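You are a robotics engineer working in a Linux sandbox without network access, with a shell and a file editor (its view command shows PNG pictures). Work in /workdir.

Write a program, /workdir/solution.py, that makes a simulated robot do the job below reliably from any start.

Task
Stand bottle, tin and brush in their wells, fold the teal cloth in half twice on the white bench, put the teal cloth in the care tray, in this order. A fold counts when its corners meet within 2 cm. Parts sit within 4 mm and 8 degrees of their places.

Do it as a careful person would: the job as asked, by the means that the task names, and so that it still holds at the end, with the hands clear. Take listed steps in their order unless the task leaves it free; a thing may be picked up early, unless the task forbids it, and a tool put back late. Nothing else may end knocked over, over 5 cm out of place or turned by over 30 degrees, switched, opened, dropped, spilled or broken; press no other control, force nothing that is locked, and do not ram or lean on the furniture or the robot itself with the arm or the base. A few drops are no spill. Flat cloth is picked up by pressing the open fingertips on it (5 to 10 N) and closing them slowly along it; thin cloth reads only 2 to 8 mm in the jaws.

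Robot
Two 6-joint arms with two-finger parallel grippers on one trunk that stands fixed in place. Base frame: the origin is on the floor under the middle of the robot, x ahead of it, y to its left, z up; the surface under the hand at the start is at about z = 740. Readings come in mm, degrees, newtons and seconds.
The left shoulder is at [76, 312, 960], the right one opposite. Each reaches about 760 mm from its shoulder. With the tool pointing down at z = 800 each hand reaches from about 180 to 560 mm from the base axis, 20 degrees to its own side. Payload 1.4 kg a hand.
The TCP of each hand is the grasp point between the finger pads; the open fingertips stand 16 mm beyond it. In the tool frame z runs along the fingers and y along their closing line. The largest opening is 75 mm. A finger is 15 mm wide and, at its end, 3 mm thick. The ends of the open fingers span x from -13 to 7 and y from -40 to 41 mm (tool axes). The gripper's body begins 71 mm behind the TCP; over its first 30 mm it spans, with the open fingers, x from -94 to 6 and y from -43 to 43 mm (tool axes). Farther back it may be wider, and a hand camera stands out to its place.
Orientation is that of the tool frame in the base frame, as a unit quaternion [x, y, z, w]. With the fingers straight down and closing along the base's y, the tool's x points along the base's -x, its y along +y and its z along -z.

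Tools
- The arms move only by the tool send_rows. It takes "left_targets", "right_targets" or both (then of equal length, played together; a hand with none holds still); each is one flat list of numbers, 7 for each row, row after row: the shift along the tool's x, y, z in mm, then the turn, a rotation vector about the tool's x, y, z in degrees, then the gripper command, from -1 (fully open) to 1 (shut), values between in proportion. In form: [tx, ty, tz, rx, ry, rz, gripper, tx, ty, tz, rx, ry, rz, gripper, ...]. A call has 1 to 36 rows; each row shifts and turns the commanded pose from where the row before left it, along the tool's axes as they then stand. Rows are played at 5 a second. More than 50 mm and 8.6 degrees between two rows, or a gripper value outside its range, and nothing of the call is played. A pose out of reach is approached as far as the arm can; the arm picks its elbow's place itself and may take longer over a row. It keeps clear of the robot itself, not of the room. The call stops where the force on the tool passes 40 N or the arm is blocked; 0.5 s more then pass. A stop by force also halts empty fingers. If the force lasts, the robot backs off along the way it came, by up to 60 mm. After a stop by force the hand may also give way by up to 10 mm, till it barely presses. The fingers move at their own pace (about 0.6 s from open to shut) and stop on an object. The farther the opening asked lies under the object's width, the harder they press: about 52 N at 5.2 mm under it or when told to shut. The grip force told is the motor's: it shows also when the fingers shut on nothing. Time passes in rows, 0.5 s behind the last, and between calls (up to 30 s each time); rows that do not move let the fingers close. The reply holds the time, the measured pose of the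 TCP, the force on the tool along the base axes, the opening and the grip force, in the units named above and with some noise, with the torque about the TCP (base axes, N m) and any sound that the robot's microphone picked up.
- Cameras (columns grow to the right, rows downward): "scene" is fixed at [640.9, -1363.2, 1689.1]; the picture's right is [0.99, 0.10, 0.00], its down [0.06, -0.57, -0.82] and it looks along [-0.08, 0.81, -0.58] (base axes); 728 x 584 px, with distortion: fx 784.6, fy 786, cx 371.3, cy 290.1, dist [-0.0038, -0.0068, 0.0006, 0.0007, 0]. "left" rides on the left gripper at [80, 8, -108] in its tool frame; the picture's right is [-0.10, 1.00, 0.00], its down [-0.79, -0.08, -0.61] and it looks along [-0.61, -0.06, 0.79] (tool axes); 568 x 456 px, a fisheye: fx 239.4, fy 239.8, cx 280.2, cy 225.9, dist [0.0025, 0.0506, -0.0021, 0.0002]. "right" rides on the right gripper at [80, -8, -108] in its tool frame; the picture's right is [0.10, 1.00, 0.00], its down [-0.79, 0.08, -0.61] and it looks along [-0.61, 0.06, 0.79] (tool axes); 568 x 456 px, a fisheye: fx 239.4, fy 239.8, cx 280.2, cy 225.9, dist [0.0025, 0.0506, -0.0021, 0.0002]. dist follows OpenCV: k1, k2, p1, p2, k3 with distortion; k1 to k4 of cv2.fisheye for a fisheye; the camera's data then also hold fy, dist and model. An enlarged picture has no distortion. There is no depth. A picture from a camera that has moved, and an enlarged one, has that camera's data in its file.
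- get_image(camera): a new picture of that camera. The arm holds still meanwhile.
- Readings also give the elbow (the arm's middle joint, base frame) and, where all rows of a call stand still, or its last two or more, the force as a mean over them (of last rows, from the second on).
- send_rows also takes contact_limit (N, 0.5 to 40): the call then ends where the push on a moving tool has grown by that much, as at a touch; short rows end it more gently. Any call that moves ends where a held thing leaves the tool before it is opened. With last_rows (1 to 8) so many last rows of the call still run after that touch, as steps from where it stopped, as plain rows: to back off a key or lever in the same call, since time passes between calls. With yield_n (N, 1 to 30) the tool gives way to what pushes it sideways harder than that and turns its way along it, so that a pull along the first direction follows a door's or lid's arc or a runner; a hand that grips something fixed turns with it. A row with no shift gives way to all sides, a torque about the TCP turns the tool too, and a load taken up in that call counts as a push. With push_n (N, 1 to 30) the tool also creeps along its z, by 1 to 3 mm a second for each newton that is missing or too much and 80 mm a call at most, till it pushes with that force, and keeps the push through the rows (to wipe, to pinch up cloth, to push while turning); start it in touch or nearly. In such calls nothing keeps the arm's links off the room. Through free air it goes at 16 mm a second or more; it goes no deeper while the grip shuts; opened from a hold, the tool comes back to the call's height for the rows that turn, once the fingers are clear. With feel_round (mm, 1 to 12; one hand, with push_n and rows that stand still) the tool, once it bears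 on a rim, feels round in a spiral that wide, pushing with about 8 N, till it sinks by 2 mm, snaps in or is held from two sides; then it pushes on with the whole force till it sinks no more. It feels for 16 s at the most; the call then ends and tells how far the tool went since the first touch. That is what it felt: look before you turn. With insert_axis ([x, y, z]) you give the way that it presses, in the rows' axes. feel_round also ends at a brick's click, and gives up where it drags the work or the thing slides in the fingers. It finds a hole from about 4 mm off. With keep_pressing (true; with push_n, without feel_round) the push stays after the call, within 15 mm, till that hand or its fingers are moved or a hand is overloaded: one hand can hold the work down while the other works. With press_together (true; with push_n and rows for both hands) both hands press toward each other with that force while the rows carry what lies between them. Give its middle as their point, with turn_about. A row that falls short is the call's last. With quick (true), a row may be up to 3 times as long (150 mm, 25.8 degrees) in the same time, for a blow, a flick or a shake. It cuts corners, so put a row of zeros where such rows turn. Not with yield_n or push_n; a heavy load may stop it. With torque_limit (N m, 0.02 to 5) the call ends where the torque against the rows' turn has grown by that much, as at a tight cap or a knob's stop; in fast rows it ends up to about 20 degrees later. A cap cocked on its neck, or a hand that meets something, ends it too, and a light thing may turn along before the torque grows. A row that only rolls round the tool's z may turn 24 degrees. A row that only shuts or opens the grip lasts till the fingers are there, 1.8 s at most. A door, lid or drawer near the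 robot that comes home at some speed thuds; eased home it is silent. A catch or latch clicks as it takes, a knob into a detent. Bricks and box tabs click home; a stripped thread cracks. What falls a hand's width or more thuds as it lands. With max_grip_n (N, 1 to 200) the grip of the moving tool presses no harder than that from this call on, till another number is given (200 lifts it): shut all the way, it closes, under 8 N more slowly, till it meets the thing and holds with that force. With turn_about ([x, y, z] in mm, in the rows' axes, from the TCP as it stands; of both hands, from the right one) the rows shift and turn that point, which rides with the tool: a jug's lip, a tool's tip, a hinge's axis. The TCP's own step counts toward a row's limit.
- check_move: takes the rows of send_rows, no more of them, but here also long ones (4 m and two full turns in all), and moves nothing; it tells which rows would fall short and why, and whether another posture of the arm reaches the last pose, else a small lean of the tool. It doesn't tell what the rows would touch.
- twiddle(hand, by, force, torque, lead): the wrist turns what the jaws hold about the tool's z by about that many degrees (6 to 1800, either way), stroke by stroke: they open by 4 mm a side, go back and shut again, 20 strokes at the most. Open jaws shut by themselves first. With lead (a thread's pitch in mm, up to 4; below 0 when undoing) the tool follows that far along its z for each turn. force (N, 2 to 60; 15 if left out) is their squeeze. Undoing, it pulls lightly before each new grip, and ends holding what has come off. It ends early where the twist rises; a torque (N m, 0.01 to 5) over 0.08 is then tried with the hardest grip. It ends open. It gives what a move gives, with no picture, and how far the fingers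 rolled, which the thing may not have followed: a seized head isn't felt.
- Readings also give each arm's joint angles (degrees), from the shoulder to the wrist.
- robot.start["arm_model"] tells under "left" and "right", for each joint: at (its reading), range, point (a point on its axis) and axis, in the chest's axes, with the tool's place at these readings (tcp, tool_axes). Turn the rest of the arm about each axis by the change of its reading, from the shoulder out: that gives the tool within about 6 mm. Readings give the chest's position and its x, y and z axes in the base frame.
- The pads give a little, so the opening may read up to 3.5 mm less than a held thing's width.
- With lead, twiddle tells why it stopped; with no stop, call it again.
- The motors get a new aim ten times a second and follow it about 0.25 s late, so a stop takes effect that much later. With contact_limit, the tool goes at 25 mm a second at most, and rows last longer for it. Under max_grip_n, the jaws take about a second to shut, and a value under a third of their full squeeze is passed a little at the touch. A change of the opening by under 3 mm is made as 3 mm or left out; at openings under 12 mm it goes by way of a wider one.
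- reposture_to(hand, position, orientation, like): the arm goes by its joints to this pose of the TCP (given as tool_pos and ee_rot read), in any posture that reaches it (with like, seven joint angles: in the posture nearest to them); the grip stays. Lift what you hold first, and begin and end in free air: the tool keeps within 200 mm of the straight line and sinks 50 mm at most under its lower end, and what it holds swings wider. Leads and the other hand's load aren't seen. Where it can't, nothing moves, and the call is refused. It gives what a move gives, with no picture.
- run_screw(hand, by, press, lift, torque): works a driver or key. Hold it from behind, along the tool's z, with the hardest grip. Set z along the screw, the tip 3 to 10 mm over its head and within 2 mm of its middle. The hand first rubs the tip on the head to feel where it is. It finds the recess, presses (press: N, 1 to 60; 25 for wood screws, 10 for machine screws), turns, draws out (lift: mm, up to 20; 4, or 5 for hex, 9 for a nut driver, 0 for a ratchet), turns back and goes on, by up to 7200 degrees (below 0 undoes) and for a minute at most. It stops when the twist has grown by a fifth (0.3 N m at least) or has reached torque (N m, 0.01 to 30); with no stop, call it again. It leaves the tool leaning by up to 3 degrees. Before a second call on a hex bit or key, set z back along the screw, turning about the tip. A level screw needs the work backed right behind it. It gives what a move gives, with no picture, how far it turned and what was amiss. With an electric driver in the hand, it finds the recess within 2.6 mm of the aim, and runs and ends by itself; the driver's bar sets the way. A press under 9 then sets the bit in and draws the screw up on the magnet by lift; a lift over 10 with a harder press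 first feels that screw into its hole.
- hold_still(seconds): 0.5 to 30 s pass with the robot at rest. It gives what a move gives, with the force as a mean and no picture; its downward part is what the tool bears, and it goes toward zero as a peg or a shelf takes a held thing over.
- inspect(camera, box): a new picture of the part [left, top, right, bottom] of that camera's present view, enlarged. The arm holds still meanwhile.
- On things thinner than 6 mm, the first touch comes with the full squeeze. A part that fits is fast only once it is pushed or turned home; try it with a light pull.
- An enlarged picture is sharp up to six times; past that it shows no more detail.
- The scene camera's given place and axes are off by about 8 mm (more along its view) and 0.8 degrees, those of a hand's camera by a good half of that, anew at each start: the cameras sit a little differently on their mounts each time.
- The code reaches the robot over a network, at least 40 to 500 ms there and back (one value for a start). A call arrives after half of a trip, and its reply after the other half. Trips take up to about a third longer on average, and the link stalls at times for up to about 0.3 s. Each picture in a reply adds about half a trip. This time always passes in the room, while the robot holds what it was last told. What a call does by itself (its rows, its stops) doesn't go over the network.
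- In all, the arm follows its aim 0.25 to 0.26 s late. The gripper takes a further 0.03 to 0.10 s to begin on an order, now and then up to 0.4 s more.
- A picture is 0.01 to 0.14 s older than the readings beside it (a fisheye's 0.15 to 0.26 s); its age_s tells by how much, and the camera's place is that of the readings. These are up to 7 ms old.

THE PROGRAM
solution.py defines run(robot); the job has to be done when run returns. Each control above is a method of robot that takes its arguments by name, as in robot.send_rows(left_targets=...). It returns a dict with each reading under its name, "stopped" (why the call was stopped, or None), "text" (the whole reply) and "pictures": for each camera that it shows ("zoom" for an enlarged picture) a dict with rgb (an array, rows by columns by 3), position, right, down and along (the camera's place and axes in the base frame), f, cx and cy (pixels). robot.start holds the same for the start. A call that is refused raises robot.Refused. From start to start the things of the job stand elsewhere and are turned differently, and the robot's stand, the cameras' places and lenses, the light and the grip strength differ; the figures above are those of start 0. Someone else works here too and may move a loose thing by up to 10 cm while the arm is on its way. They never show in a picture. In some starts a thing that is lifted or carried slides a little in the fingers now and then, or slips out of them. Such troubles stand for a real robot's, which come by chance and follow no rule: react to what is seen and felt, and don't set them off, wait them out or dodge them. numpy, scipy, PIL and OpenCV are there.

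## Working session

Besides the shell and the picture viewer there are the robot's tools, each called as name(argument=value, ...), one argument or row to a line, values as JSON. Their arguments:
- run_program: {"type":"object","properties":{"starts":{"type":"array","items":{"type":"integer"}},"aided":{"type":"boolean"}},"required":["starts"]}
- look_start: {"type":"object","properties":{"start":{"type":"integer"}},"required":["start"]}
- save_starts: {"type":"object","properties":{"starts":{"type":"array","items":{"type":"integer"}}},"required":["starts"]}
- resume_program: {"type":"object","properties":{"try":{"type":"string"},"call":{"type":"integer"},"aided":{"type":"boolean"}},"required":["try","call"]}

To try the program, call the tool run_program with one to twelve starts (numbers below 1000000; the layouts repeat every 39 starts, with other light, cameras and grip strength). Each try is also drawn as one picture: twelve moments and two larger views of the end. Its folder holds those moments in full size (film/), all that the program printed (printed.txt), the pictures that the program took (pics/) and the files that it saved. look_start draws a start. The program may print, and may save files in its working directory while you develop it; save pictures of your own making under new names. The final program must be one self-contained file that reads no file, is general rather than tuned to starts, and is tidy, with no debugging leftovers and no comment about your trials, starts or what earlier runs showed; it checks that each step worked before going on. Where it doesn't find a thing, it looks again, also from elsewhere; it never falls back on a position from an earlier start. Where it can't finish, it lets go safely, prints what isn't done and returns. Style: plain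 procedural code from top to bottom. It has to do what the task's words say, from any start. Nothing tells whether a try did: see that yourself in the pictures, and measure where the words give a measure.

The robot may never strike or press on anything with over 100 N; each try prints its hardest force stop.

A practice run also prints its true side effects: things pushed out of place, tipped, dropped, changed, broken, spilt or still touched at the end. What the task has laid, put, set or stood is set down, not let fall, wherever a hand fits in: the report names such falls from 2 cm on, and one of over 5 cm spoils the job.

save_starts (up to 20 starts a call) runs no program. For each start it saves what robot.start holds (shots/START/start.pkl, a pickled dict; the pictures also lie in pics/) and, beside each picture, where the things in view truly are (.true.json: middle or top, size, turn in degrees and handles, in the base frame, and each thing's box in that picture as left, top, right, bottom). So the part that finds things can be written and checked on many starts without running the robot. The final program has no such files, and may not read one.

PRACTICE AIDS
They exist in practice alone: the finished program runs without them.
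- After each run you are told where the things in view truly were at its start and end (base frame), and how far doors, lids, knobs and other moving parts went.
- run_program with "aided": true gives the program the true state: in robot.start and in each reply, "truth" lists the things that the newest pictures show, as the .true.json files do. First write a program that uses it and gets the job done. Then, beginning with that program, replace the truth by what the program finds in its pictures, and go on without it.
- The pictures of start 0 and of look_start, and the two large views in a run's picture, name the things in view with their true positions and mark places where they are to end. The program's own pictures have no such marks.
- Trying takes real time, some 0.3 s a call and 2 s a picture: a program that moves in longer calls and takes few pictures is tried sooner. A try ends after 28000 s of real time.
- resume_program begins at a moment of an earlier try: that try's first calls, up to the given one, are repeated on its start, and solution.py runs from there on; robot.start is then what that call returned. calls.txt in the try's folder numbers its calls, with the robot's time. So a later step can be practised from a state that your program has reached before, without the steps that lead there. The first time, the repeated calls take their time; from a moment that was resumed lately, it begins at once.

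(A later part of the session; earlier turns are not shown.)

```bash
cd /workdir && ls && wc -l src/*.py && cat src/f_cloth.py
```

```text
__pycache__
dev
pics
runs
shots
solution.py
src
src_before_fixes
start0
   155 src/a_kin.py
   170 src/b_move.py
   176 src/c_see.py
   377 src/d_survey.py
   245 src/e_plan.py
   238 src/e_things.py
   295 src/e_wells.py
   504 src/f_cloth.py
    43 src/g_run.py
   155 src/y_dev.py
  2358 total


# ---------------------------------------------------------------- measuring the cloth

def outline_in(cam):
    """The points of the cloth's outline that lie against bare bench, and their inward normals."""
    rim, ok = cloth_rim(cam)
    if len(rim) and 'hand' not in cam:
        for name, pose in S['things'].items():
            ok &= sample(cv2.dilate(covers(cam, name, pose), np.ones((15, 15))), project(cam, rim)) == 0
    return rim[ok], np.cross(UP, rim_tangents(rim))[ok]


def edge_line(outline, guess, inward, half, depth=40.0):
    """The straight edge across from guess, as a point on it and its inward normal; None where it doesn't show."""
    points, normals = outline
    side = np.cross(inward, UP)
    a, d = (points - guess) @ side, (points - guess) @ inward
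    near = (np.abs(a) < half) & (np.abs(d) < depth) & (normals @ inward > 0.85)
    if near.sum() < max(4, half / 5):
        return None
    fit = least_squares(lambda x: np.r_[x[0] + x[1] * a[near] - d[near], 8 * x[1]], [np.median(d[near]), 0.0], loss=robust(near.sum())).x
    return at(guess + fit[0] * inward, CLOTH_LEVEL), unit(inward - fit[1] * side)


def crossing(a, b):
    return at(np.linalg.solve([a[1][:2], b[1][:2]], [a[0] @ a[1], b[0] @ b[1]]), CLOTH_LEVEL)


def corner_near(outline, guess, one, other, half):
    """The corner near guess between the edges that have these inward normals, or None."""
    corner = None
    for half, depth in ((half, 40.0), (11.0, 10.0)):
        lines = [edge_line(outline, guess + b * (half + 1), a, half, depth) for a, b in ((one, other), (other, one))]
        if None in lines:
            break
        corner = guess = crossing(*lines)
    return corner


def spot_cloth(robot, rank):
    """Takes the hands out of the way and looks at the cloth. Gives the enlarged picture, or None."""
    park(robot, SIDES, around(S['corners'].mean(0), 200), rank)
    rim = cloth_rim(picture(robot, 'scene'))[0]
    return zoom_on(robot, 'scene', rim, 25.0) if len(rim) > 100 else None


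def measure_cloth(robot):
    """Finds the corners (near left, near right, far right, far left) of the cloth as it lies. Gives whether it did."""
    for rank in range(3):
        cam = spot_cloth(robot, rank)
        if cam is None:
            continue
        rim, outline = cloth_rim(cam)[0], outline_in(cam)
        yaw = wrap(cv2.minAreaRect(rim[:, :2].astype(np.float32))[2], 90)
        lines, unseen = [], 0
        for inward in (along(yaw + a) for a in (0, 90, 180, 270)):
            side = np.cross(inward, UP)
            guess = inward * np.percentile(rim @ inward, 3) + side * (np.min(rim @ side) + np.ptp(rim @ side) / 2)
            lines.append(edge_line(outline, guess, inward, np.ptp(rim @ side) / 2 - 15, 25.0))
            if lines[-1] is None:
                lines[-1], unseen = (guess, inward), unseen + 1
        rough = [crossing(lines[k - 1], lines[k]) for k in range(4)]
        fine = [corner_near(outline, rough[k], lines[k - 1][1], lines[k][1], 25.0) for k in range(4)]
        S['corners'], S['cloth_view'] = np.array([a if b is None else b for a, b in zip(rough, fine)]), cam
        log_cloth('measured', unseen, cam)  #DEV
        if unseen <= 1 or np.ptp(rim, axis=0).max() < 280:
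            return True
    return False


def cloth_axes():
    """The directions of the cloth's sides: away from the robot, and to the left."""
    c = S['corners']
    yaw = heading(c[2] + c[3] - c[0] - c[1] + np.cross(c[0] + c[3] - c[1] - c[2], UP))
    return along(yaw), along(yaw + 90)


def count_folds(robot):
    """How often the cloth on the bench is folded in half, by its size; None where that fits none of its shapes."""
    if measure_cloth(robot):
        for folds, shape in enumerate(([1, 1], [1, 0.5], [0.5, 0.5])):
            excess = side_lengths(S['corners']) - CLOTH_SIDE * np.tile(shape, 2)
            if excess.min() > -30 and np.sort(excess)[2] < 30 and excess.max() < 60:
                return folds
    return None


def ruffles():
    """The points well inside the folded cloth at which a loose flap showed when it was measured."""
    cam, grid = S['cloth_view'], level_grid(S['corners'].mean(0), (130, 130), 1.0)
    uv = project(cam, grid)
    inside = cv2.erode(sample(cloth_mask(cam).astype(np.uint8), uv) * in_view(cam, uv), np.ones((41, 41))) > 0
    light = np.log(cv2.GaussianBlur(sample(colours(cam)[..., 1], uv), (0, 0), 1.0) + 0.02)
    return grid[inside & (norm(np.stack(np.gradient(light), -1)) > 0.03)]


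def bench_edge():
    """How far ahead the bench begins, by the scene camera's last view."""
    cam, nearest = S['scene_view'], min(S['tray'][0] - TRAY_HALF[0], S['corners'][:, 0].min())
    steps = np.arange(nearest - 130, nearest + 12, 2.0)
    grid = np.stack(np.meshgrid(steps, S['tray'][1] + np.arange(-200, 560, 20.0), [BENCH]), -1)[:, :, 0]
    rise = np.median(gaussian_filter1d(sample(colours(cam).mean(2), project(cam, grid)), 1.5, axis=1, order=1), axis=0)
    return steps[np.argmax(rise)] if rise.max() > 0.025 else nearest


# ---------------------------------------------------------------- handling the cloth

def squeeze(side):
    return S['last'][side + '_grasp_force']


def plies(side):
    """About how many layers of cloth the jaws hold."""
    return width(side) / (1.5 - 0.009 * squeeze(side))


def fingertips(side):
    p, R = where(side)
    return p + R @ [-1.0, 0.0, 16.0]


def tips_at(point, yaw, pitch=0.0, tilt=0.0):
    """The hand's pose with the middle of its fingertips over point and their lowest corners on its level."""
    R = tool(yaw, pitch, tilt)
    return point - R @ [-1.0, 0.0, 16.0] + 6.5 * abs(np.sin(np.radians(pitch))) * UP, R


def pitch_for(side, point, yaw, tilt=0.0, wish=0.0):
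    """The pitch nearest to wish with which the fingertips reach a point, else the one that comes nearest to it."""
    best = -np.inf, 0
    for pitch in sorted(range(-20, 47, 2), key=lambda a: abs(a - wish)):
        pose = tips_at(point, yaw, pitch, tilt)
        room = room_at(side, pose)
        best = max(best, (min(room, joints_for(side, *reading_for(side, pose))[0][2] - 43) if room > 0 else room - 50, pitch))
        if best[0] >= 3:
            break
    return best[1]


def reach_to(side, point, yaw, tilt=0.0, wish=0.0):
    """The hand's pose with the lowest corners of its fingers at point, pitched as its reach asks."""
    pitch = pitch_for(side, point + 4 * along(yaw), yaw, tilt, wish)
    return tips_at(point + np.clip(2.0 * pitch, -7.0, 6.5) * np.cos(np.radians(pitch)) * along(yaw), yaw, pitch, tilt)


def angles_of(R):
    """Yaw, tilt and pitch of a hand with these axes."""
    yaw = wrap(heading(R[:, 1]) - 90)
    return yaw, np.degrees(np.arcsin(R[2, 1])), np.degrees(np.arcsin(R[:, 2] @ along(yaw)))


def carry(robot, tracks, step=16.0, opening=None):
    """Takes the fingertips through their points, each with a yaw and perhaps a tilt and a pitch, which gives way to what their reach asks."""
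    rows = {}
    for s in tracks:
        p, R = true_pose(s, S['aim'][s])
        yaw, tilt, pitch = angles_of(R)
        rows[s] = [np.r_[p - tips_at(np.zeros(3), yaw, pitch, tilt)[0], yaw, tilt, pitch]]
    for there in zip(*tracks.values()):
        there = {s: np.r_[(*point, 0.0, 0.0)][:6] for s, point in zip(tracks, there)}
        n = int(max(max(norm((there[s] - rows[s][-1])[:3]) / step, norm((there[s] - rows[s][-1])[3:5]) / 4) for s in tracks)) + 1
        for s in tracks:
            rows[s] += list(np.linspace(rows[s][-1], there[s], n + 1)[1:])
    goals = {}
    for s in tracks:
        need = np.array([rows[s][0][5]] + [pitch_for(s, row[:3], *row[3:]) for row in rows[s][1:]])
        ease = 3.0 * np.abs(np.subtract.outer(*[np.arange(len(need))] * 2))
        pitches = np.maximum(need - ease, 0).max(1) + np.minimum(need + ease, 0).min(1)
        goals[s] = [tips_at(row[:3], row[3], pitch, row[4]) for row, pitch in zip(rows[s][1:], pitches[1:])]
    move(robot, goals, step=45.0, turn=8.0, opening=opening)
    return {s: poses[-1] for s, poses in goals.items()}


def press(robot, poses, opening, push):
    """Brings the fingertips down on the cloth."""
    set_grip(robot, poses, opening)
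    above = {s: raised(pose, 4) for s, pose in poses.items()}
    move(robot, above, step=15)
    settle(robot, above, 0.7, 3)
    wait(robot, poses, 7, push_n=push)


def lift_off(robot, sides, by):
    """Raises hands that have pressed on something."""
    low = {s: reading(s)[0][2] for s in sides}
    for rise in (24, 12, 12, 12, 12):
        down = {s: rise * UP for s in sides if reading(s)[0][2] < low[s] + 6}
        if down:
            nudge(robot, down, step=8)
    take_up(sides)
    return carry(robot, {s: [(at(fingertips(s), BENCH + by), *angles_of(where(s)[1]))] for s in sides})


def pinch(robot, edges, opening, push, tilt, lead):
    """Presses the fingertips down astride the cloth's edge and closes them along it, the inner one staying where it pins the layers.

    Edges gives for each hand a point of the edge, its inward normal and the hand's yaw."""
    poses = {s: reach_to(s, p + inward * (opening / 2 - 4), yaw, tilt * np.sign(along(yaw + 90) @ inward)) for s, (p, inward, yaw) in edges.items()}
    press(robot, poses, opening, push)
    log('pressed', [(np.round(where(s)[0] - poses[s][0], 1), np.round(vec_of(poses[s][1].T @ where(s)[1]), 1)) for s in edges])  #DEV
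    steps = [*np.linspace(opening, 12, int((opening - 12) / 3.3) + 1)[1:], 0.0]
    play(robot, {s: [(S['aim'][s][0] + inward * ((opening - max(w, 3)) / 2 + lead * k / len(steps)), S['aim'][s][1], grip_for(w))
                     for k, w in enumerate(steps, 1)] for s, (_, inward, _) in edges.items()}, push_n=push)
    for _ in range(2):
        if any(width(s) > 10.5 for s in edges):
            set_grip(robot, edges, 0, 1, push_n=push)
    log('PINCH', [(width(s), squeeze(s), round(plies(s), 1)) for s in edges], [round((fingertips(s) - e[0]) @ e[1], 1) for s, e in edges.items()])  #DEV


def lies_still(robot):
    """Whether the scene camera sees no cloth outside the place where it was measured."""
    before = np.r_[cloth_rim(S['cloth_view'])[0], S['corners']]
    hull = cv2.convexHull(before[:, :2].astype(np.float32))
    depths = np.array([cv2.pointPolygonTest(hull, tuple(p[:2]), True) for p in outline_in(zoom_on(robot, 'scene', before, 60.0))[0]])
    log('STILL', len(depths), np.sum(depths < -3), np.sum(depths < -7))  #DEV
    return np.sum(depths < -7) < 25


def outline_round(robot, side, point):
    """The cloth's outline as a hand's camera sees it round a point, also where a sheen makes the cloth pale."""
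    cam = picture(robot, side)
    return max((outline_in({**cam, 'teal': teal}) for teal in (TEAL, 0.15)), key=lambda outline: np.sum(norm(outline[0] - point) < 50))


def edge_point(robot, side, point, inward):
    """The point of the cloth's edge that a hand's camera sees across from point, else point itself."""
    line = edge_line(outline_round(robot, side, point), point, inward, 20.0)
    log('edge', line and line[0] - point)  #DEV
    return line[0] if line else point


def hover(robot, edges, opening):
    """Takes the hands to a little over the edges that they are to pinch. Gives whether they got there and the cloth still lies as measured."""
    set_grip(robot, edges, 75)
    poses = {s: reach_to(s, p + inward * (opening / 2 - 4) + 45 * UP, yaw) for s, (p, inward, yaw) in edges.items()}
    if go_to(robot, poses) and go_to(robot, poses):
        return False
    wait(robot, edges)
    return lies_still(robot)


def take_edges(robot, edges, opening, push, lead, least):
    """Pinches the edges, again where a hand has no more than least layers or has jammed. Gives whether all hands hold the cloth."""
    sides = list(edges)
    for tilt in (1.5, 2.3, 0.7):
        pinch(robot, edges, opening, push, tilt, lead)
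        edges = {s: edge for s, edge in edges.items() if not least < plies(s) < 7.5}
        if not edges:
            return True
        set_grip(robot, edges, 30, push_n=2)
        lift_off(robot, edges, 45)
        set_grip(robot, edges, 75)
        edges = {s: (p + inward * min((edge_point(robot, s, p, inward) - p) @ inward, 0), inward, yaw) for s, (p, inward, yaw) in edges.items()}
    set_grip(robot, sides, 75)
    lift_off(robot, sides, 60)
    return False


def slide(robot, points, shift):
    """Presses on the cloth at the first of these points that is in easy reach, and slides it."""
    options = [(s, point) for point in points for s in SIDES]
    side, point = min(options, key=lambda o: max(10, *(abs(pitch_for(o[0], o[1] + d, 0)) for d in (0, shift))))
    pitch = max(pitch_for(side, point + d, 0) for d in (0, shift))
    pose = tips_at(point, 0, pitch)
    go_to(robot, {side: reach_to(side, point + 45 * UP, 0)})
    press(robot, {side: pose}, 50, 5)
    goal = where(side)[0] + shift
    for _ in range(3):
        if (goal - where(side)[0]) @ unit(shift) > 10:
            nudge(robot, {side: at(goal - where(side)[0], 0)}, step=12, push_n=5)
    lift_off(robot, [side], 60)


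def lay_ready(robot):
    """Slides the open cloth clear of the tray and the bench's edge, to where both hands reach it. Gives whether it still lies open."""
    for _ in range(3):
        c, edge = S['corners'], bench_edge()
        S['work'] = np.array([max(470, edge + 178), max(130, S['tray'][1] + TRAY_HALF[1] + 232), BENCH])
        shift = np.array([max(max(255, edge + 25) - c[:2, 0].min(), 0), S['work'][1] - c[:, 1].mean(), 0])
        log('work', edge, S['work'], 'shift', shift)  #DEV
        if shift[0] < 10 and abs(shift[1]) < 25:
            break
        points = [c.mean(0) + unit(shift) * lead + [-back, 0, 0] for lead in (125, 90, 50, 0) for back in (0, 25, 50)]
        slide(robot, points, shift + 3 * unit(shift))
        if count_folds(robot) != 0:
            return False
    return True


def first_fold(robot):
    """Lays the near corners on the far ones with both hands."""
    opening, inset = 40.0, 10.0
    if not lay_ready(robot):
        return
    ahead, left = cloth_axes()

    def edges_at(corners):
        return {s: (corner - SIGN[s] * inset * left, ahead, heading(ahead) - 90 * SIGN[s]) for s, corner in zip(SIDES, corners)}
    if not hover(robot, edges_at(S['corners']), opening):
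        return
    corners = [corner_near(outline_round(robot, s, corner), corner, ahead, -SIGN[s] * left, 22.0) for s, corner in zip(SIDES, S['corners'])]
    corners = [afar if near is None else near for near, afar in zip(corners, S['corners'])]
    log('corners', np.array(corners) - S['corners'][:2])  #DEV
    if not take_edges(robot, edges_at(corners), opening, 9, 1.5, 1.5):
        return
    half = norm(fingertips('left') - fingertips('right')) / 2 - 0.25
    aside = (fingertips('left') + fingertips('right') - sum(corners)) @ left / 2 - 1
    log('aside', aside, half)  #DEV
    lift_off(robot, SIDES, 30)
    start = (fingertips('left') + fingertips('right')) / 2
    end = S['work'] + [-250, 0, 120]
    end[0] = min(end[0], start[0] - 10) if start[0] > 235 else end[0]
    carry(robot, {s: [(p + [0, SIGN[s] * half, 0], -90 * SIGN[s]) for p in (at((start + end) / 2, BENCH + 80), end)] for s in SIDES})
    dev_grips(robot, SIDES)  #DEV
    far = {s: at(end + [255, SIGN[s] * CLOTH_SIDE / 2, 0], CLOTH_LEVEL) for s in SIDES}
    outline = outline_in(zoom_on(robot, 'scene', np.array(list(far.values())), 100.0))
    seen = {s: corner_near(outline, far[s], along(180), along(-90 * SIGN[s]), 35.0) for s in SIDES}
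    log_cloth('dragged', seen)  #DEV
    shifts = [seen[s] - far[s] for s in SIDES if seen[s] is not None] or [np.zeros(3)]
    far = {s: far[s] + shifts[0] if seen[s] is None else seen[s] for s in SIDES}

    # The pinched corners trail the fingers by a tail, which is the shorter the more cloth lies spread ahead of them.
    spread = {s: (far[s] - fingertips(s))[0] - 250 if seen[s] is not None else 0.0 for s in SIDES}
    tails = {s: tail - np.clip(spread[s] - np.clip(spread[s], -2, 2), -15, 20) for s, tail in zip(SIDES, (34.0, 29.0))}
    log('tails', tails)  #DEV

    def way(points, trailing=True):
        left = unit(far['left'] - far['right'])
        ahead, middle = np.cross(left, UP), at(far['left'] + far['right'], 2 * BENCH) / 2
        middle = middle + DEV.get('bias', 0) * left  #DEV
        return {s: [(middle + (a - trailing * tails[s]) * ahead + (aside + SIGN[s] * half) * left + h * UP, heading(ahead) - 90 * SIGN[s])
                    for a, h in points] for s in SIDES}
    carry(robot, way([(-155, 130), (-92, 94), (-38, 46)]))
    for s in SIDES:
        seen = corner_near(outline_in(picture(robot, s)), far[s], along(180), along(-90 * SIGN[s]), 18.0)
        log('far corner', s, None if seen is None else seen - far[s])  #DEV
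        far[s] = seen if seen is not None and norm(seen - far[s]) < 25 else far[s]
    log_cloth('near the end', far)  #DEV
    settle(robot, carry(robot, way([(-8, 15), (0, 7)])), 1.5, 2)
    log('release', [fingertips(s) for s in SIDES], [width(s) for s in SIDES])  #DEV
    set_grip(robot, SIDES, 24)
    carry(robot, way([(2, 9), (2, 55)], False), 6.0)
    dev_grips(robot, SIDES)  #DEV


def lifts_all(robot, side, point, inward, yaw):
    """Lifts a pinched edge, and lays it back if a layer stays behind. Gives whether all came along."""
    tips = at(fingertips(side), BENCH)
    lift_off(robot, [side], 45)
    carry(robot, {side: [(tips + 30 * inward + 60 * UP, yaw)]})
    rim = cloth_rim(close_up(robot, 'scene', around(point + 40 * inward + 20 * UP, 100)))[0] - point
    behind = rim[np.abs(rim @ np.cross(inward, UP)) < 15] @ inward
    log('LIFT', round(np.min(behind, initial=99)), round(plies(side), 1))  #DEV
    if np.min(behind, initial=99) > 30:
        return True
    carry(robot, {side: [(tips + 5 * inward + 35 * UP, yaw), (tips - 4 * inward + 9 * UP, yaw)]})
    set_grip(robot, [side], 24)
    carry(robot, {side: [(at(point, BENCH + height) - 12 * inward, yaw) for height in (9, 55)]}, 6.0)
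    return False


def second_fold(robot):
    """Lays the right end of the folded cloth on its left end."""
    side, across, opening, tail = 'left', 82.0, 46.0, 37.5
    ahead, left = cloth_axes()
    yaw, c = heading(ahead), S['corners']
    point = c[2] - across * ahead
    if not hover(robot, {side: (point, left, yaw)}, opening):
        return
    point = edge_point(robot, side, point, left)
    if not take_edges(robot, {side: (point, left, yaw)}, opening, 10, 10.0, 3.7):
        return
    across = (c[2] - fingertips(side)) @ ahead
    if not lifts_all(robot, side, point, left, yaw):
        return
    drag = max(c[3][1] - max(185, S['tray'][1] + TRAY_HALF[1] + 390), 10)
    end = at(c[3] - across * ahead - drag * left, BENCH)
    carry(robot, {side: [(end - 280 * left + 55 * UP, yaw), (end - 260 * left + 70 * UP, yaw)]})
    dev_grips(robot, [side])  #DEV
    carry(robot, {side: [(end - (152 + tail) * left + 80 * UP, yaw)]})

    # The hand's camera tells where the left end lies, and the scene camera where the far edge does.
    cam, corner = picture(robot, side), end + across * ahead
    seen, line = corner_near(outline_in(cam), corner, -ahead, -left, 30.0), edge_line(outline_in(cam), end, -left, 70.0)
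    log_cloth('dragged2', seen, line, corner)  #DEV
    if seen is not None and line is not None:
        corner, left = on_level(cam, project(cam, seen), BENCH + 9), -line[1]
        ahead = np.cross(left, UP)
    seen = corner_near(outline_in(zoom_on(robot, 'scene', corner[None], 80.0)), corner, -ahead, -left, 25.0)
    log('SCENE', None if seen is None else seen - corner, corner, across)  #DEV
    further = 0.0 if seen is None else (seen - corner) @ ahead
    end, yaw = at(corner + (further - across) * ahead, BENCH), heading(ahead)
    settle(robot, carry(robot, {side: [(end + (a - tail) * left + h * UP, yaw) for a, h in ((-85, 65), (-29, 40), (-4, 19), (0, 11))]}), 1.5, 2)
    log('release', fingertips(side), width(side))  #DEV
    snap(robot, end - 86 * left, 130)  #DEV
    set_grip(robot, [side], 24)
    carry(robot, {side: [(end + 8 * left + 12 * UP, yaw), (end + 8 * left + 60 * UP, yaw)]}, 6.0)
    dev_top(robot, side, end - 60 * left, yaw)  #DEV


def smooth(robot):
    """Strokes out a corner that the second fold has left turned over. Gives whether the cloth then lies folded twice."""
    side = 'left'
    for _ in range(2):
        rough, c = ruffles(), S['corners']
        log('RUFFLES', len(rough))  #DEV
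        if len(rough) < 250:
            break
        ahead, left = cloth_axes()
        near = norm(rough.mean(0) - c[0]) < norm(rough.mean(0) - c[3])
        corner, inward, yaw = at(c[0 if near else 3], BENCH), ahead if near else -ahead, heading(ahead)
        way = [corner + a * inward - b * left + h * UP for a, b, h in ((95, 120, 17), (55, 65, 17), (25, 20, 27), (15, -5, 33))]
        set_grip(robot, [side], 14)
        go_to(robot, {side: reach_to(side, at(way[0], BENCH + 70), yaw)})
        settle(robot, carry(robot, {side: [(way[0], yaw)]}), 1.5, 2)
        carry(robot, {side: [(p, yaw) for p in way[1:]]}, 7.0)
        carry(robot, {side: [(at(way[-1], BENCH + 70), yaw)]})
        if count_folds(robot) != 2:
            return False
    return True


def stow_way(start):
    """The fingertips' points and tilts from start over the tray's wall and along the middle of the cloth's place."""
    wall = TRAY_HALF[1]
    aside, run = (start - in_tray(S['tray'], [-34, wall, 0])) @ rotv([0, 0, S['tray'][2]])[:, :2]
    way = [(0.9, wall + run - 15, 20, 55), (0.4, wall + run - 65, 40, 45), (0, wall + 0.3 * run, 50, 45), (0, wall + 10, 59, 45),
           (0, 40, 59, 45), (0, -20, 54, 45), (0, -64, 44, 45), (0, -64, 17, 45)]
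    return [(in_tray(S['tray'], [-34 + share * aside, across, height]), tilt) for share, across, height, tilt in way]


def scoop(robot, side, point, yaw, inward, opening=30.0):
    """Slides the lower finger of the tilted hand under a crease and shuts the jaws on all its layers."""
    R = tool(yaw, 0, 62)
    pose = at(point, BENCH) - 14 * inward - R @ [-1.0, -opening / 2 - 3.5, 16.0], R
    set_grip(robot, [side], opening)
    move(robot, {side: [raised(pose, 40), raised(pose, 6)]})
    settle(robot, {side: raised(pose, 4)}, 0.7, 3)
    nudge(robot, {side: -9 * UP}, step=3)
    nudge(robot, {side: 36 * inward}, step=4)
    p, R = S['aim'][side]
    play(robot, {side: [(p - R[:, 1] * (opening - max(w, 6)) / 2, R, grip_for(w)) for w in (25, 20, 15, 11, 0, 0)]})
    take_up([side])
    log('PINCH', [(width(side), squeeze(side), round(plies(side), 1))], [round((fingertips(side) - point) @ inward, 1)])  #DEV


def stow_cloth(robot):
    """Draws the folded cloth by its last crease over the tray's wall into the tray."""
    side = 'right'
    if not find_tray(robot):
        return
    crease = (S['corners'][1:3].mean(0) - at(S['tray'], BENCH)) @ along(S['tray'][2] + 90)
    if crease < TRAY_HALF[1]:
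        point = at(S['corners'][1:3].mean(0), TRAY_FLOOR + 10) + 30 * along(S['tray'][2] + 90)
        return slide(robot, [point], in_tray(S['tray'], [-34, -62, 14]) - point)
    if not smooth(robot):
        return
    ahead, left = cloth_axes()
    yaw, turn, c = heading(ahead), S['tray'][2], S['corners']
    point = (c[1] + c[2]) / 2

    def merit(skew):
        gap, room = way_gap(side, [tips_at(p, turn - skew, 0, tilt) for p, tilt in [(point + 14 * UP, 62)] + stow_way(point + 20 * left)], 8)
        return min(gap - 14, room - 12, 0) - 0.01 * skew
    skew = max(range(0, 36, 5), key=merit)
    log('STOW pitch', skew, merit(skew), point)  #DEV
    if not hover(robot, {side: (point, left, yaw)}, 30.0):
        return
    scoop(robot, side, edge_point(robot, side, point, left), yaw - skew, left)
    if plies(side) > 2.5:
        carry(robot, {side: [(p, turn - skew, tilt) for p, tilt in stow_way(fingertips(side))]}, 14.0)
    snap(robot, at(S['tray'], BENCH), 160)  #DEV
    set_grip(robot, [side], 24)
    out = fingertips(side) - 22 * along(turn + 90) + 16 * UP
    carry(robot, {side: [(out, turn - skew, 40), (at(out, BENCH + 90) - 10 * along(turn + 90), turn - skew, 20)]})
    S['corners'] = S['corners'] + in_tray(S['tray'], [-34, 0, 0]) - at(c.mean(0), BENCH)


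def lies_in_tray(robot):
    """Whether the folded cloth lies inside the walls of its place in the tray."""
    for rank in range(2):
        cam = spot_cloth(robot, rank)
        if cam is not None:
            rim = (on_level(cam, project(cam, cloth_rim(cam)[0]), BENCH + 12) - in_tray(S['tray'], [-34, 0, 0])) @ rotv([0, 0, S['tray'][2]])
            log_cloth('end', cam)  #DEV
            log('INTRAY', rim.min(0)[:2], rim.max(0)[:2], round(wrap(cv2.minAreaRect(rim[:, :2].astype(np.float32))[2], 90)))  #DEV
            if np.abs(rim[:, :2] - [0, 7]).max() < 122 and np.abs(rim[:, 0]).max() < 116 and np.ptp(rim[:, :2], axis=0).min() > 140:
                return True
    return False


def fold_and_stow(robot):
    """Folds the cloth twice and lays it in the tray, measuring it after each step. Gives how many of these steps are done."""
    steps, attempts, done = (first_fold, second_fold, stow_cloth), [0, 0, 0], 0
    folds = count_folds(robot)
    while folds is not None and attempts[folds] < 3:
        done = folds
        steps[folds](robot)
        attempts[folds] += 1
        if folds == 2 and lies_in_tray(robot):
            return 3
        folds = count_folds(robot)
    return done
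```

```bash
cd /workdir && cat src/b_move.py && cat src/g_run.py && cat src/y_dev.py && cat dev/mk.sh dev/v.sh dev/m20.py dev/m28.py
```

```text
# ---------------------------------------------------------------- moving

def note(reply):
    if 'left_tool_pos' in reply:
        S['last'] = reply
    return reply


def reading(side):
    r = S['last']
    return np.array(r[side + '_tool_pos'], float), Rot.from_quat(r[side + '_ee_rot']).as_matrix()


def where(side):
    return true_pose(side, reading(side))


def width(side):
    return S['last'][side + '_gripper_width']


def force(side):
    return np.array(S['last'][side + '_contact_force'], float)


def grip_for(opening):
    return float(np.clip(1 - opening / 37.5, -1, 1))


def begin(robot):
    S.clear()
    note(robot.start)
    S['errors'] = {s: np.zeros(16) for s in SIDES}
    S['sightings'] = {s: [] for s in SIDES}
    S['tips'] = {s: [] for s in SIDES}
    S['things'], S['seated'], S['missed'] = {}, [], []
    S['aim'] = {s: reading(s) for s in SIDES}
    S['grip'] = {s: grip_for(width(s)) if S['last'][s + '_grasp_force'] < 3 else 1.0 for s in SIDES}


def play(robot, paths, **options):
    """Plays rows (reading's place, axes, grip) on one hand or both. Gives why they ended early, or None."""
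    n = max(len(rows) for rows in paths.values())
    paths = {s: rows + rows[-1:] * (n - len(rows)) for s, rows in paths.items()}
    for first in range(0, n, 36):
        targets = {}
        for s, rows in paths.items():
            p, R = S['aim'][s]
            flat = []
            for p1, R1, g in rows[first:first + 36]:
                flat += [*(R.T @ (p1 - p)), *vec_of(R.T @ R1), g]
                p, R = p1, R1
            targets[s + '_targets'] = [round(float(x), 4) for x in flat]
            S['aim'][s], S['grip'][s] = (p, R), g
        why = note(robot.send_rows(**targets, **options))['stopped']
        log_play(paths, options)  #DEV
        if not why and 'push_n' not in options and any(norm(reading(s)[0] - S['aim'][s][0]) > 30 for s in paths):
            why = 'fell short'
        if why or 'push_n' in options:
            take_up(paths)
        if why:
            return why
    return None


def take_up(sides, share=1.0):
    """Draws what the hands are believed to be told toward what they read."""
    for s in sides:
        (p, R), (p1, R1) = S['aim'][s], reading(s)
        S['aim'][s] = p + share * (p1 - p), R @ rotv(share * vec_of(R.T @ R1))


def row_count(a, b, step, turn):
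    return max(norm(b[0] - a[0]) / step, norm(vec_of(a[1].T @ b[1])) / turn)


def swing(side, a, b):
    """The most that a joint of shoulder or elbow turns between two poses."""
    return np.abs(joints_for(side, *b)[0] - joints_for(side, *a)[0])[:3].max()


def straight(a, b, n):
    v = vec_of(a[1].T @ b[1])
    return [(a[0] + (b[0] - a[0]) * k / n, a[1] @ rotv(v * k / n)) for k in range(1, n + 1)]


def by_joints(side, a, b, step, turn):
    qa, qb = joints_for(side, *a)[0], joints_for(side, *b)[0]
    fine = [pose_for(side, qa + (qb - qa) * k / 30) for k in range(31)]
    n = max(1, int(np.ceil(30 * max(row_count(u, v, step, turn) for u, v in zip(fine, fine[1:])))))
    return [pose_for(side, qa + (qb - qa) * k / n) for k in range(1, n + 1)]


def move(robot, goals, step=25.0, turn=7.0, opening=None, **options):
    """Takes the hands on straight lines through their poses, in step with each other, and evenly to an opening if one is given."""
    goals = {s: [reading_for(s, pose) for pose in (g if isinstance(g, list) else [g])] for s, g in goals.items()}
    here = {s: S['aim'][s] for s in goals}
    paths = {s: [] for s in goals}
    for k in range(max(len(g) for g in goals.values())):
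        there = {s: g[min(k, len(g) - 1)] for s, g in goals.items()}
        n = max(1, int(np.ceil(max(max(row_count(here[s], there[s], step, turn), swing(s, here[s], there[s]) / 6) for s in goals))))
        for s in goals:
            paths[s] += [(*pose, S['grip'][s]) for pose in straight(here[s], there[s], n)]
        here = there
    if opening is not None:
        paths = {s: [(p, R, g + (grip_for(opening) - g) * k / len(rows)) for k, (p, R, g) in enumerate(rows, 1)] for s, rows in paths.items()}
    return play(robot, paths, **options)


def travel(robot, goals, step=40.0, turn=8.0):
    """Takes the hands through free air by their joints, never much below the lower end of a leg."""
    paths = {}
    for s, g in goals.items():
        here, paths[s] = S['aim'][s], []
        for pose in g if isinstance(g, list) else [g]:
            there = reading_for(s, pose)
            floor = min(here[0][2], there[0][2])
            for p, R in by_joints(s, here, there, 0.9 * step, turn)[:-1]:
                for z in np.arange(floor, p[2], -5.0):
                    if joints_for(s, at(p, z), R)[1] > 0:
                        p = at(p, z)
                        break
                paths[s].append((p, R))
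            paths[s].append(there)
            here = there
        rows, here = [], S['aim'][s]
        for pose in paths[s]:
            rows += straight(here, pose, max(1, int(np.ceil(row_count(here, pose, 49.0, 8.5)))))
            here = pose
        paths[s] = [(*pose, S['grip'][s]) for pose in rows]
    why = play(robot, paths)
    take_up(goals, 0.3)
    return why


def nudge(robot, shifts, step=10.0, **options):
    """Shifts the hands by so much from what they were last told."""
    n = max(1, int(np.ceil(max(norm(d) for d in shifts.values()) / step)))
    paths = {s: [(S['aim'][s][0] + d * k / n, S['aim'][s][1], S['grip'][s]) for k in range(1, n + 1)] for s, d in shifts.items()}
    return play(robot, paths, **options)


def correct(robot, goals, gain=1.0, step=10.0):
    """Tells the hands to go as far as they truly are from their poses."""
    paths = {}
    for s, pose in goals.items():
        (p, R), (p1, R1), here = reading_for(s, pose), reading(s), S['aim'][s]
        there = here[0] + gain * (p - p1), rotv(gain * vec_of(R @ R1.T)) @ here[1]
        paths[s] = [(*x, S['grip'][s]) for x in straight(here, there, 1 + int(row_count(here, there, step, 4.0)))]
    return play(robot, paths)


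def settle(robot, goals, within=0.8, tries=4):
    """Corrects the hands till they have truly got to their poses."""
    for _ in range(tries):
        off = {s: pose for s, pose in goals.items() if row_count(where(s), pose, within, within) > 1}
        if not off or correct(robot, off, 0.85):
            break


def set_grip(robot, sides, opening, rows=1, **options):
    g = grip_for(opening)
    paths = {s: [(*S['aim'][s], S['grip'][s] + (g - S['grip'][s]) * k / rows) for k in range(1, rows + 1)] for s in sides}
    return play(robot, paths, **options)


def wait(robot, sides, rows=1, **options):
    return play(robot, {s: [(*S['aim'][s], S['grip'][s])] * rows for s in sides}, **options)


# ---------------------------------------------------------------- the job

STEPS = ['stand the bottle in its well', 'stand the tin in its well', 'stand the brush in its well',
         'fold the cloth in half', 'fold it in half again', 'put it in the tray']


def do_job(robot):
    """Does the steps in their order as far as they work, and strikes those that did from the list."""
    if not get_bearings(robot):
        return
    for name in WELLS:
        find_thing(robot, name)
    for name in WELLS:
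        if not stand_in_well(robot, name):
            return
        log('DONE', name, S['last']['t'])  #DEV
        del S['to do'][0]
    log_cloth('surveyed')  #DEV
    del S['to do'][:fold_and_stow(robot)]


def let_go(robot):
    """Lowers whatever the hands still hold till it bears on something, opens them and takes them out of the way."""
    for side in SIDES:
        if squeeze(side) > 15 and width(side) > 0.5:
            take_up([side])
            nudge(robot, {side: min(BENCH + 8 - fingertips(side)[2], -1.0) * UP}, contact_limit=15)
            set_grip(robot, [side], 75, 2)
            move(robot, {side: leaned(side, backed(where(side), 70), 0.0, 12)}, step=12)
    park(robot, SIDES)


def run(robot):
    begin(robot)
    S['to do'] = list(STEPS)
    try:
        do_job(robot)
    except robot.Refused as refusal:
        print('A call was refused:', refusal)
    let_go(robot)
    print('Not done: ' + '; '.join(S['to do']) if S['to do'] else 'The job is done.')


# ---- dev helpers
import time, pickle
DEV = {'log': open('log.txt', 'w'), 'pics': [], 'snaps': [], 't0': time.time()}
np.set_printoptions(suppress=True, precision=1, linewidth=200)


def log(*a):
    print(*a, file=DEV['log'], flush=True)


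def say(*a):
    print(*a); log(*a)


def note(reply):
    if 'left_tool_pos' in reply:
        S['last'] = reply
    if 'truth' in reply:
        DEV['truth'] = reply['truth']
    DEV['calls'] = DEV.get('calls', -1) + 1
    return reply


def log_play(paths, options):
    r = S['last']
    for s in paths:
        p, R = reading(s)
        log(f"  #{DEV['calls']} t{r['t']} {s[0]} n{len(paths[s])} p{where(s)[0]} d{p - S['aim'][s][0]} dR{vec_of(R @ S['aim'][s][1].T)} F{force(s)} w{width(s)} g{r[s + '_grasp_force']}", options or '', r['stopped'] or '')
    extra = [l for l in r['text'].split('\n') if not l.startswith(('left_', 'right_', 'chest', 't:', 'right joints', 'left joints', 'stopped'))]
    extra = [l for l in extra if not l.startswith('stops so far')]
    if extra: log('     TEXT', extra)


def log_picture(name, cam):
    DEV['pics'].append((DEV['calls'], name, {k: v for k, v in cam.items() if k != 'rgb'}, {t['name'] + ('_top' if 'top' in t else ''): t for t in DEV.get('truth', [])}))
    log(f"  #{DEV['calls']} picture {name}", 'zoom' if 'model' not in cam else '')


def log_learn(cam, righted, seen):
    side = cam['side']
    if seen:
        log('  learn', side, 'before', seen[0] - cam['position'], vec_of(seen[1].T @ axes_of(cam)), 'after', seen[0] - righted['position'], vec_of(seen[1].T @ axes_of(righted)), 'tips', len(S['tips'][side]), S['errors'][side])
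    else:
        log('  learn', side, 'nothing')


def truth(name, key='centre'):
    for t in DEV.get('truth', []):
        if name in t['name'] and key in t:
            return t


def snap(robot, centre, half):
    DEV['snaps'].append(close_up(robot, 'scene', around(np.array(centre, float), half))['rgb'])


def hand_snap(robot, side):
    DEV['snaps'].append(picture(robot, side)['rgb'])


def tip_snap(robot, side):
    DEV['snaps'].append(picture(robot, side, [184, 130, 384, 290])['rgb'])


def sheet(cols=5, w=340, name='sheet.png'):
    ims = []
    for i in DEV['snaps']:
        k = min(w / i.shape[1], w * .8 / i.shape[0]); im = np.zeros((int(w * .8), w, 3), np.uint8)
        j = cv2.resize(i[:, :, ::-1], (int(i.shape[1] * k), int(i.shape[0] * k)), interpolation=cv2.INTER_AREA)
        im[:j.shape[0], :j.shape[1]] = j[:im.shape[0], :im.shape[1]]; cv2.putText(im, str(len(ims)), (4, 18), 0, .6, (0, 0, 255), 2); ims.append(im)
    while len(ims) % cols: ims.append(ims[0] * 0)
    if ims: cv2.imwrite(name, np.vstack([np.hstack(ims[i:i + cols]) for i in range(0, len(ims), cols)]))


def true_corners(tag='', out=None):
    t = truth('cloth')
    if not t: return None
    c = np.array(t['own_corners'])
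    (out or log)(tag, 'CLOTH', c.astype(int).tolist(), 'top', t['top_z'], 'open', t['lies_open'], 'd03 %.0f d12 %.0f d01 %.0f d23 %.0f d02 %.0f d13 %.0f' % tuple(norm(c[i] - c[j]) for i, j in ((0, 3), (1, 2), (0, 1), (2, 3), (0, 2), (1, 3))))
    return c


def plain_state():
    return {k: v for k, v in S.items() if k not in ('last', 'cloth_view')}


def finish_dev():
    sheet()
    pickle.dump({'pics': DEV['pics'], 'S': plain_state()}, open('dev.pkl', 'wb'))
    log('real time', time.time() - DEV['t0'])


NAMES = {'bottle': 'polish bottle', 'tin': 'wax tin', 'brush': 'upholstery brush'}


def log_fit(kind, name, pose, agree, change=None):
    t = truth(NAMES[name]) if kind != 'well' else None
    mid = pose[0] + pose[1][:, 2] * BLOCKS[name][-1][4] / 2
    DEV['pics'][-1][2]['tag'] = (kind, name, pose)
    log('  FIT', kind, name, np.round(agree, 2).tolist(), 'foot', pose[0], 'tilt', np.degrees(pose[1][:2, 2]), '' if change is None else f'change {change[0]} {vec_of(change[1])}',
        '' if not t else f"true {t['centre']} tilt {t['tilt']} err {mid - t['centre']}")


def log_cloth(tag, *more):
    t = truth('cloth')
    cams = [m for m in more if isinstance(m, dict) and 'rgb' in m]
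    more = [m for m in more if not (isinstance(m, dict) and 'rgb' in m)]
    if cams: DEV['snaps'].append(cams[0]['rgb'])
    if tag == 'measured': more += [S['corners'][:, :2].astype(int).tolist(), side_lengths(S['corners'])]
    log(tag, *more)
    if t:
        c = np.array(t['own_corners'], float)
        if 'T' not in DEV:
            m = S['corners'][:, :2]; a = c[:, :2] - c[:, :2].mean(0); b = m - m.mean(0)
            ang = np.degrees(np.arctan2(np.sum(a[:, 0] * b[:, 1] - a[:, 1] * b[:, 0]), np.sum(a * b)))
            DEV['T'] = (rotv([0, 0, ang]), at(c.mean(0), 0), at(m.mean(0), 0))
        R, a, b = DEV['T']; c = (c - a) @ R.T + b
        log('   TRUE', np.round(c).astype(int).tolist(), 'top', t['top_z'], 'open', t['lies_open'], 'd03 %.0f d12 %.0f d01 %.0f d23 %.0f d02 %.0f d13 %.0f' % tuple(norm(c[i] - c[j]) for i, j in ((0, 3), (1, 2), (0, 1), (2, 3), (0, 2), (1, 3))))


def dev_grips(robot, sides):
    for s in sides:
        DEV['snaps'].append(picture(robot, s, [150, 110, 410, 320])['rgb'])


def dev_top(robot, side, middle, yaw):
    set_grip(robot, [side], 75)
    carry(robot, {side: [(at(middle, BENCH + 110) - 10 * along(yaw), yaw)]})
    wait(robot, [side])
    cam = picture(robot, side)
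    grid = level_grid(np.zeros(3), (130, 130), 0.8)[::-1, ::-1].transpose(1, 0, 2) @ rotv([0, 0, yaw]).T + at(middle, BENCH + 8) - 26 * along(yaw + 90)
    im = sample(cam['rgb'], project(cam, grid)).copy()
    im[::25, ::25] = 255, 0, 0
    DEV['snaps'].append(im)


def dev_rel(robot, tag, centre=None, half=150):
    t = truth('cloth')
    snap(robot, centre if centre is not None else np.array(t['centre'], float), half)
    t = truth('cloth')
    if t:
        c = np.array(t['own_corners'], float)
        say(tag, 'c3', c[3].astype(int).tolist(), str((c[:3] - c[3]).astype(int).tolist()).replace(', ', ','), 'max %.0f' % norm(c[:, None] - c[None]).max())


def resumed(robot):
    import os, re
    n = int(re.search(r'start(\d+)', os.getcwd()).group(1))
    begin(robot)
    S.update(SAVED[n])
    for camera in ('scene', *SIDES): picture(robot, camera)
    DEV['T'] = (np.eye(3), np.zeros(3), np.zeros(3))
    return n
#!/bin/bash
# dev build: parts + dev helpers + given main
cd /workdir; cat src/[a-x]_*.py src/y_dev.py "$@" > solution.py; python3 -m py_compile solution.py && wc -l solution.py
#!/bin/bash
cd /workdir; echo -e "\n\nVAR = $2" > dev/var.py; dev/mk.sh dev/saved.py dev/var.py dev/f2.py dev/$1.py > /dev/null


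job = run


def run(robot):
    try:
        job(robot)
    finally:
        finish_dev()


def run(robot):
    import os, re
    n = int(re.search(r'start(\d+)', os.getcwd()).group(1)); k = n // 39
    try:
        begin(robot)
        assert get_bearings(robot)
        log_cloth('surveyed')
        DEV['bias'] = VAR[k % len(VAR)]
        log('PAR', DEV['bias'])
        say('done', fold_and_stow(robot))
        let_go(robot)
    finally:
        finish_dev()
```

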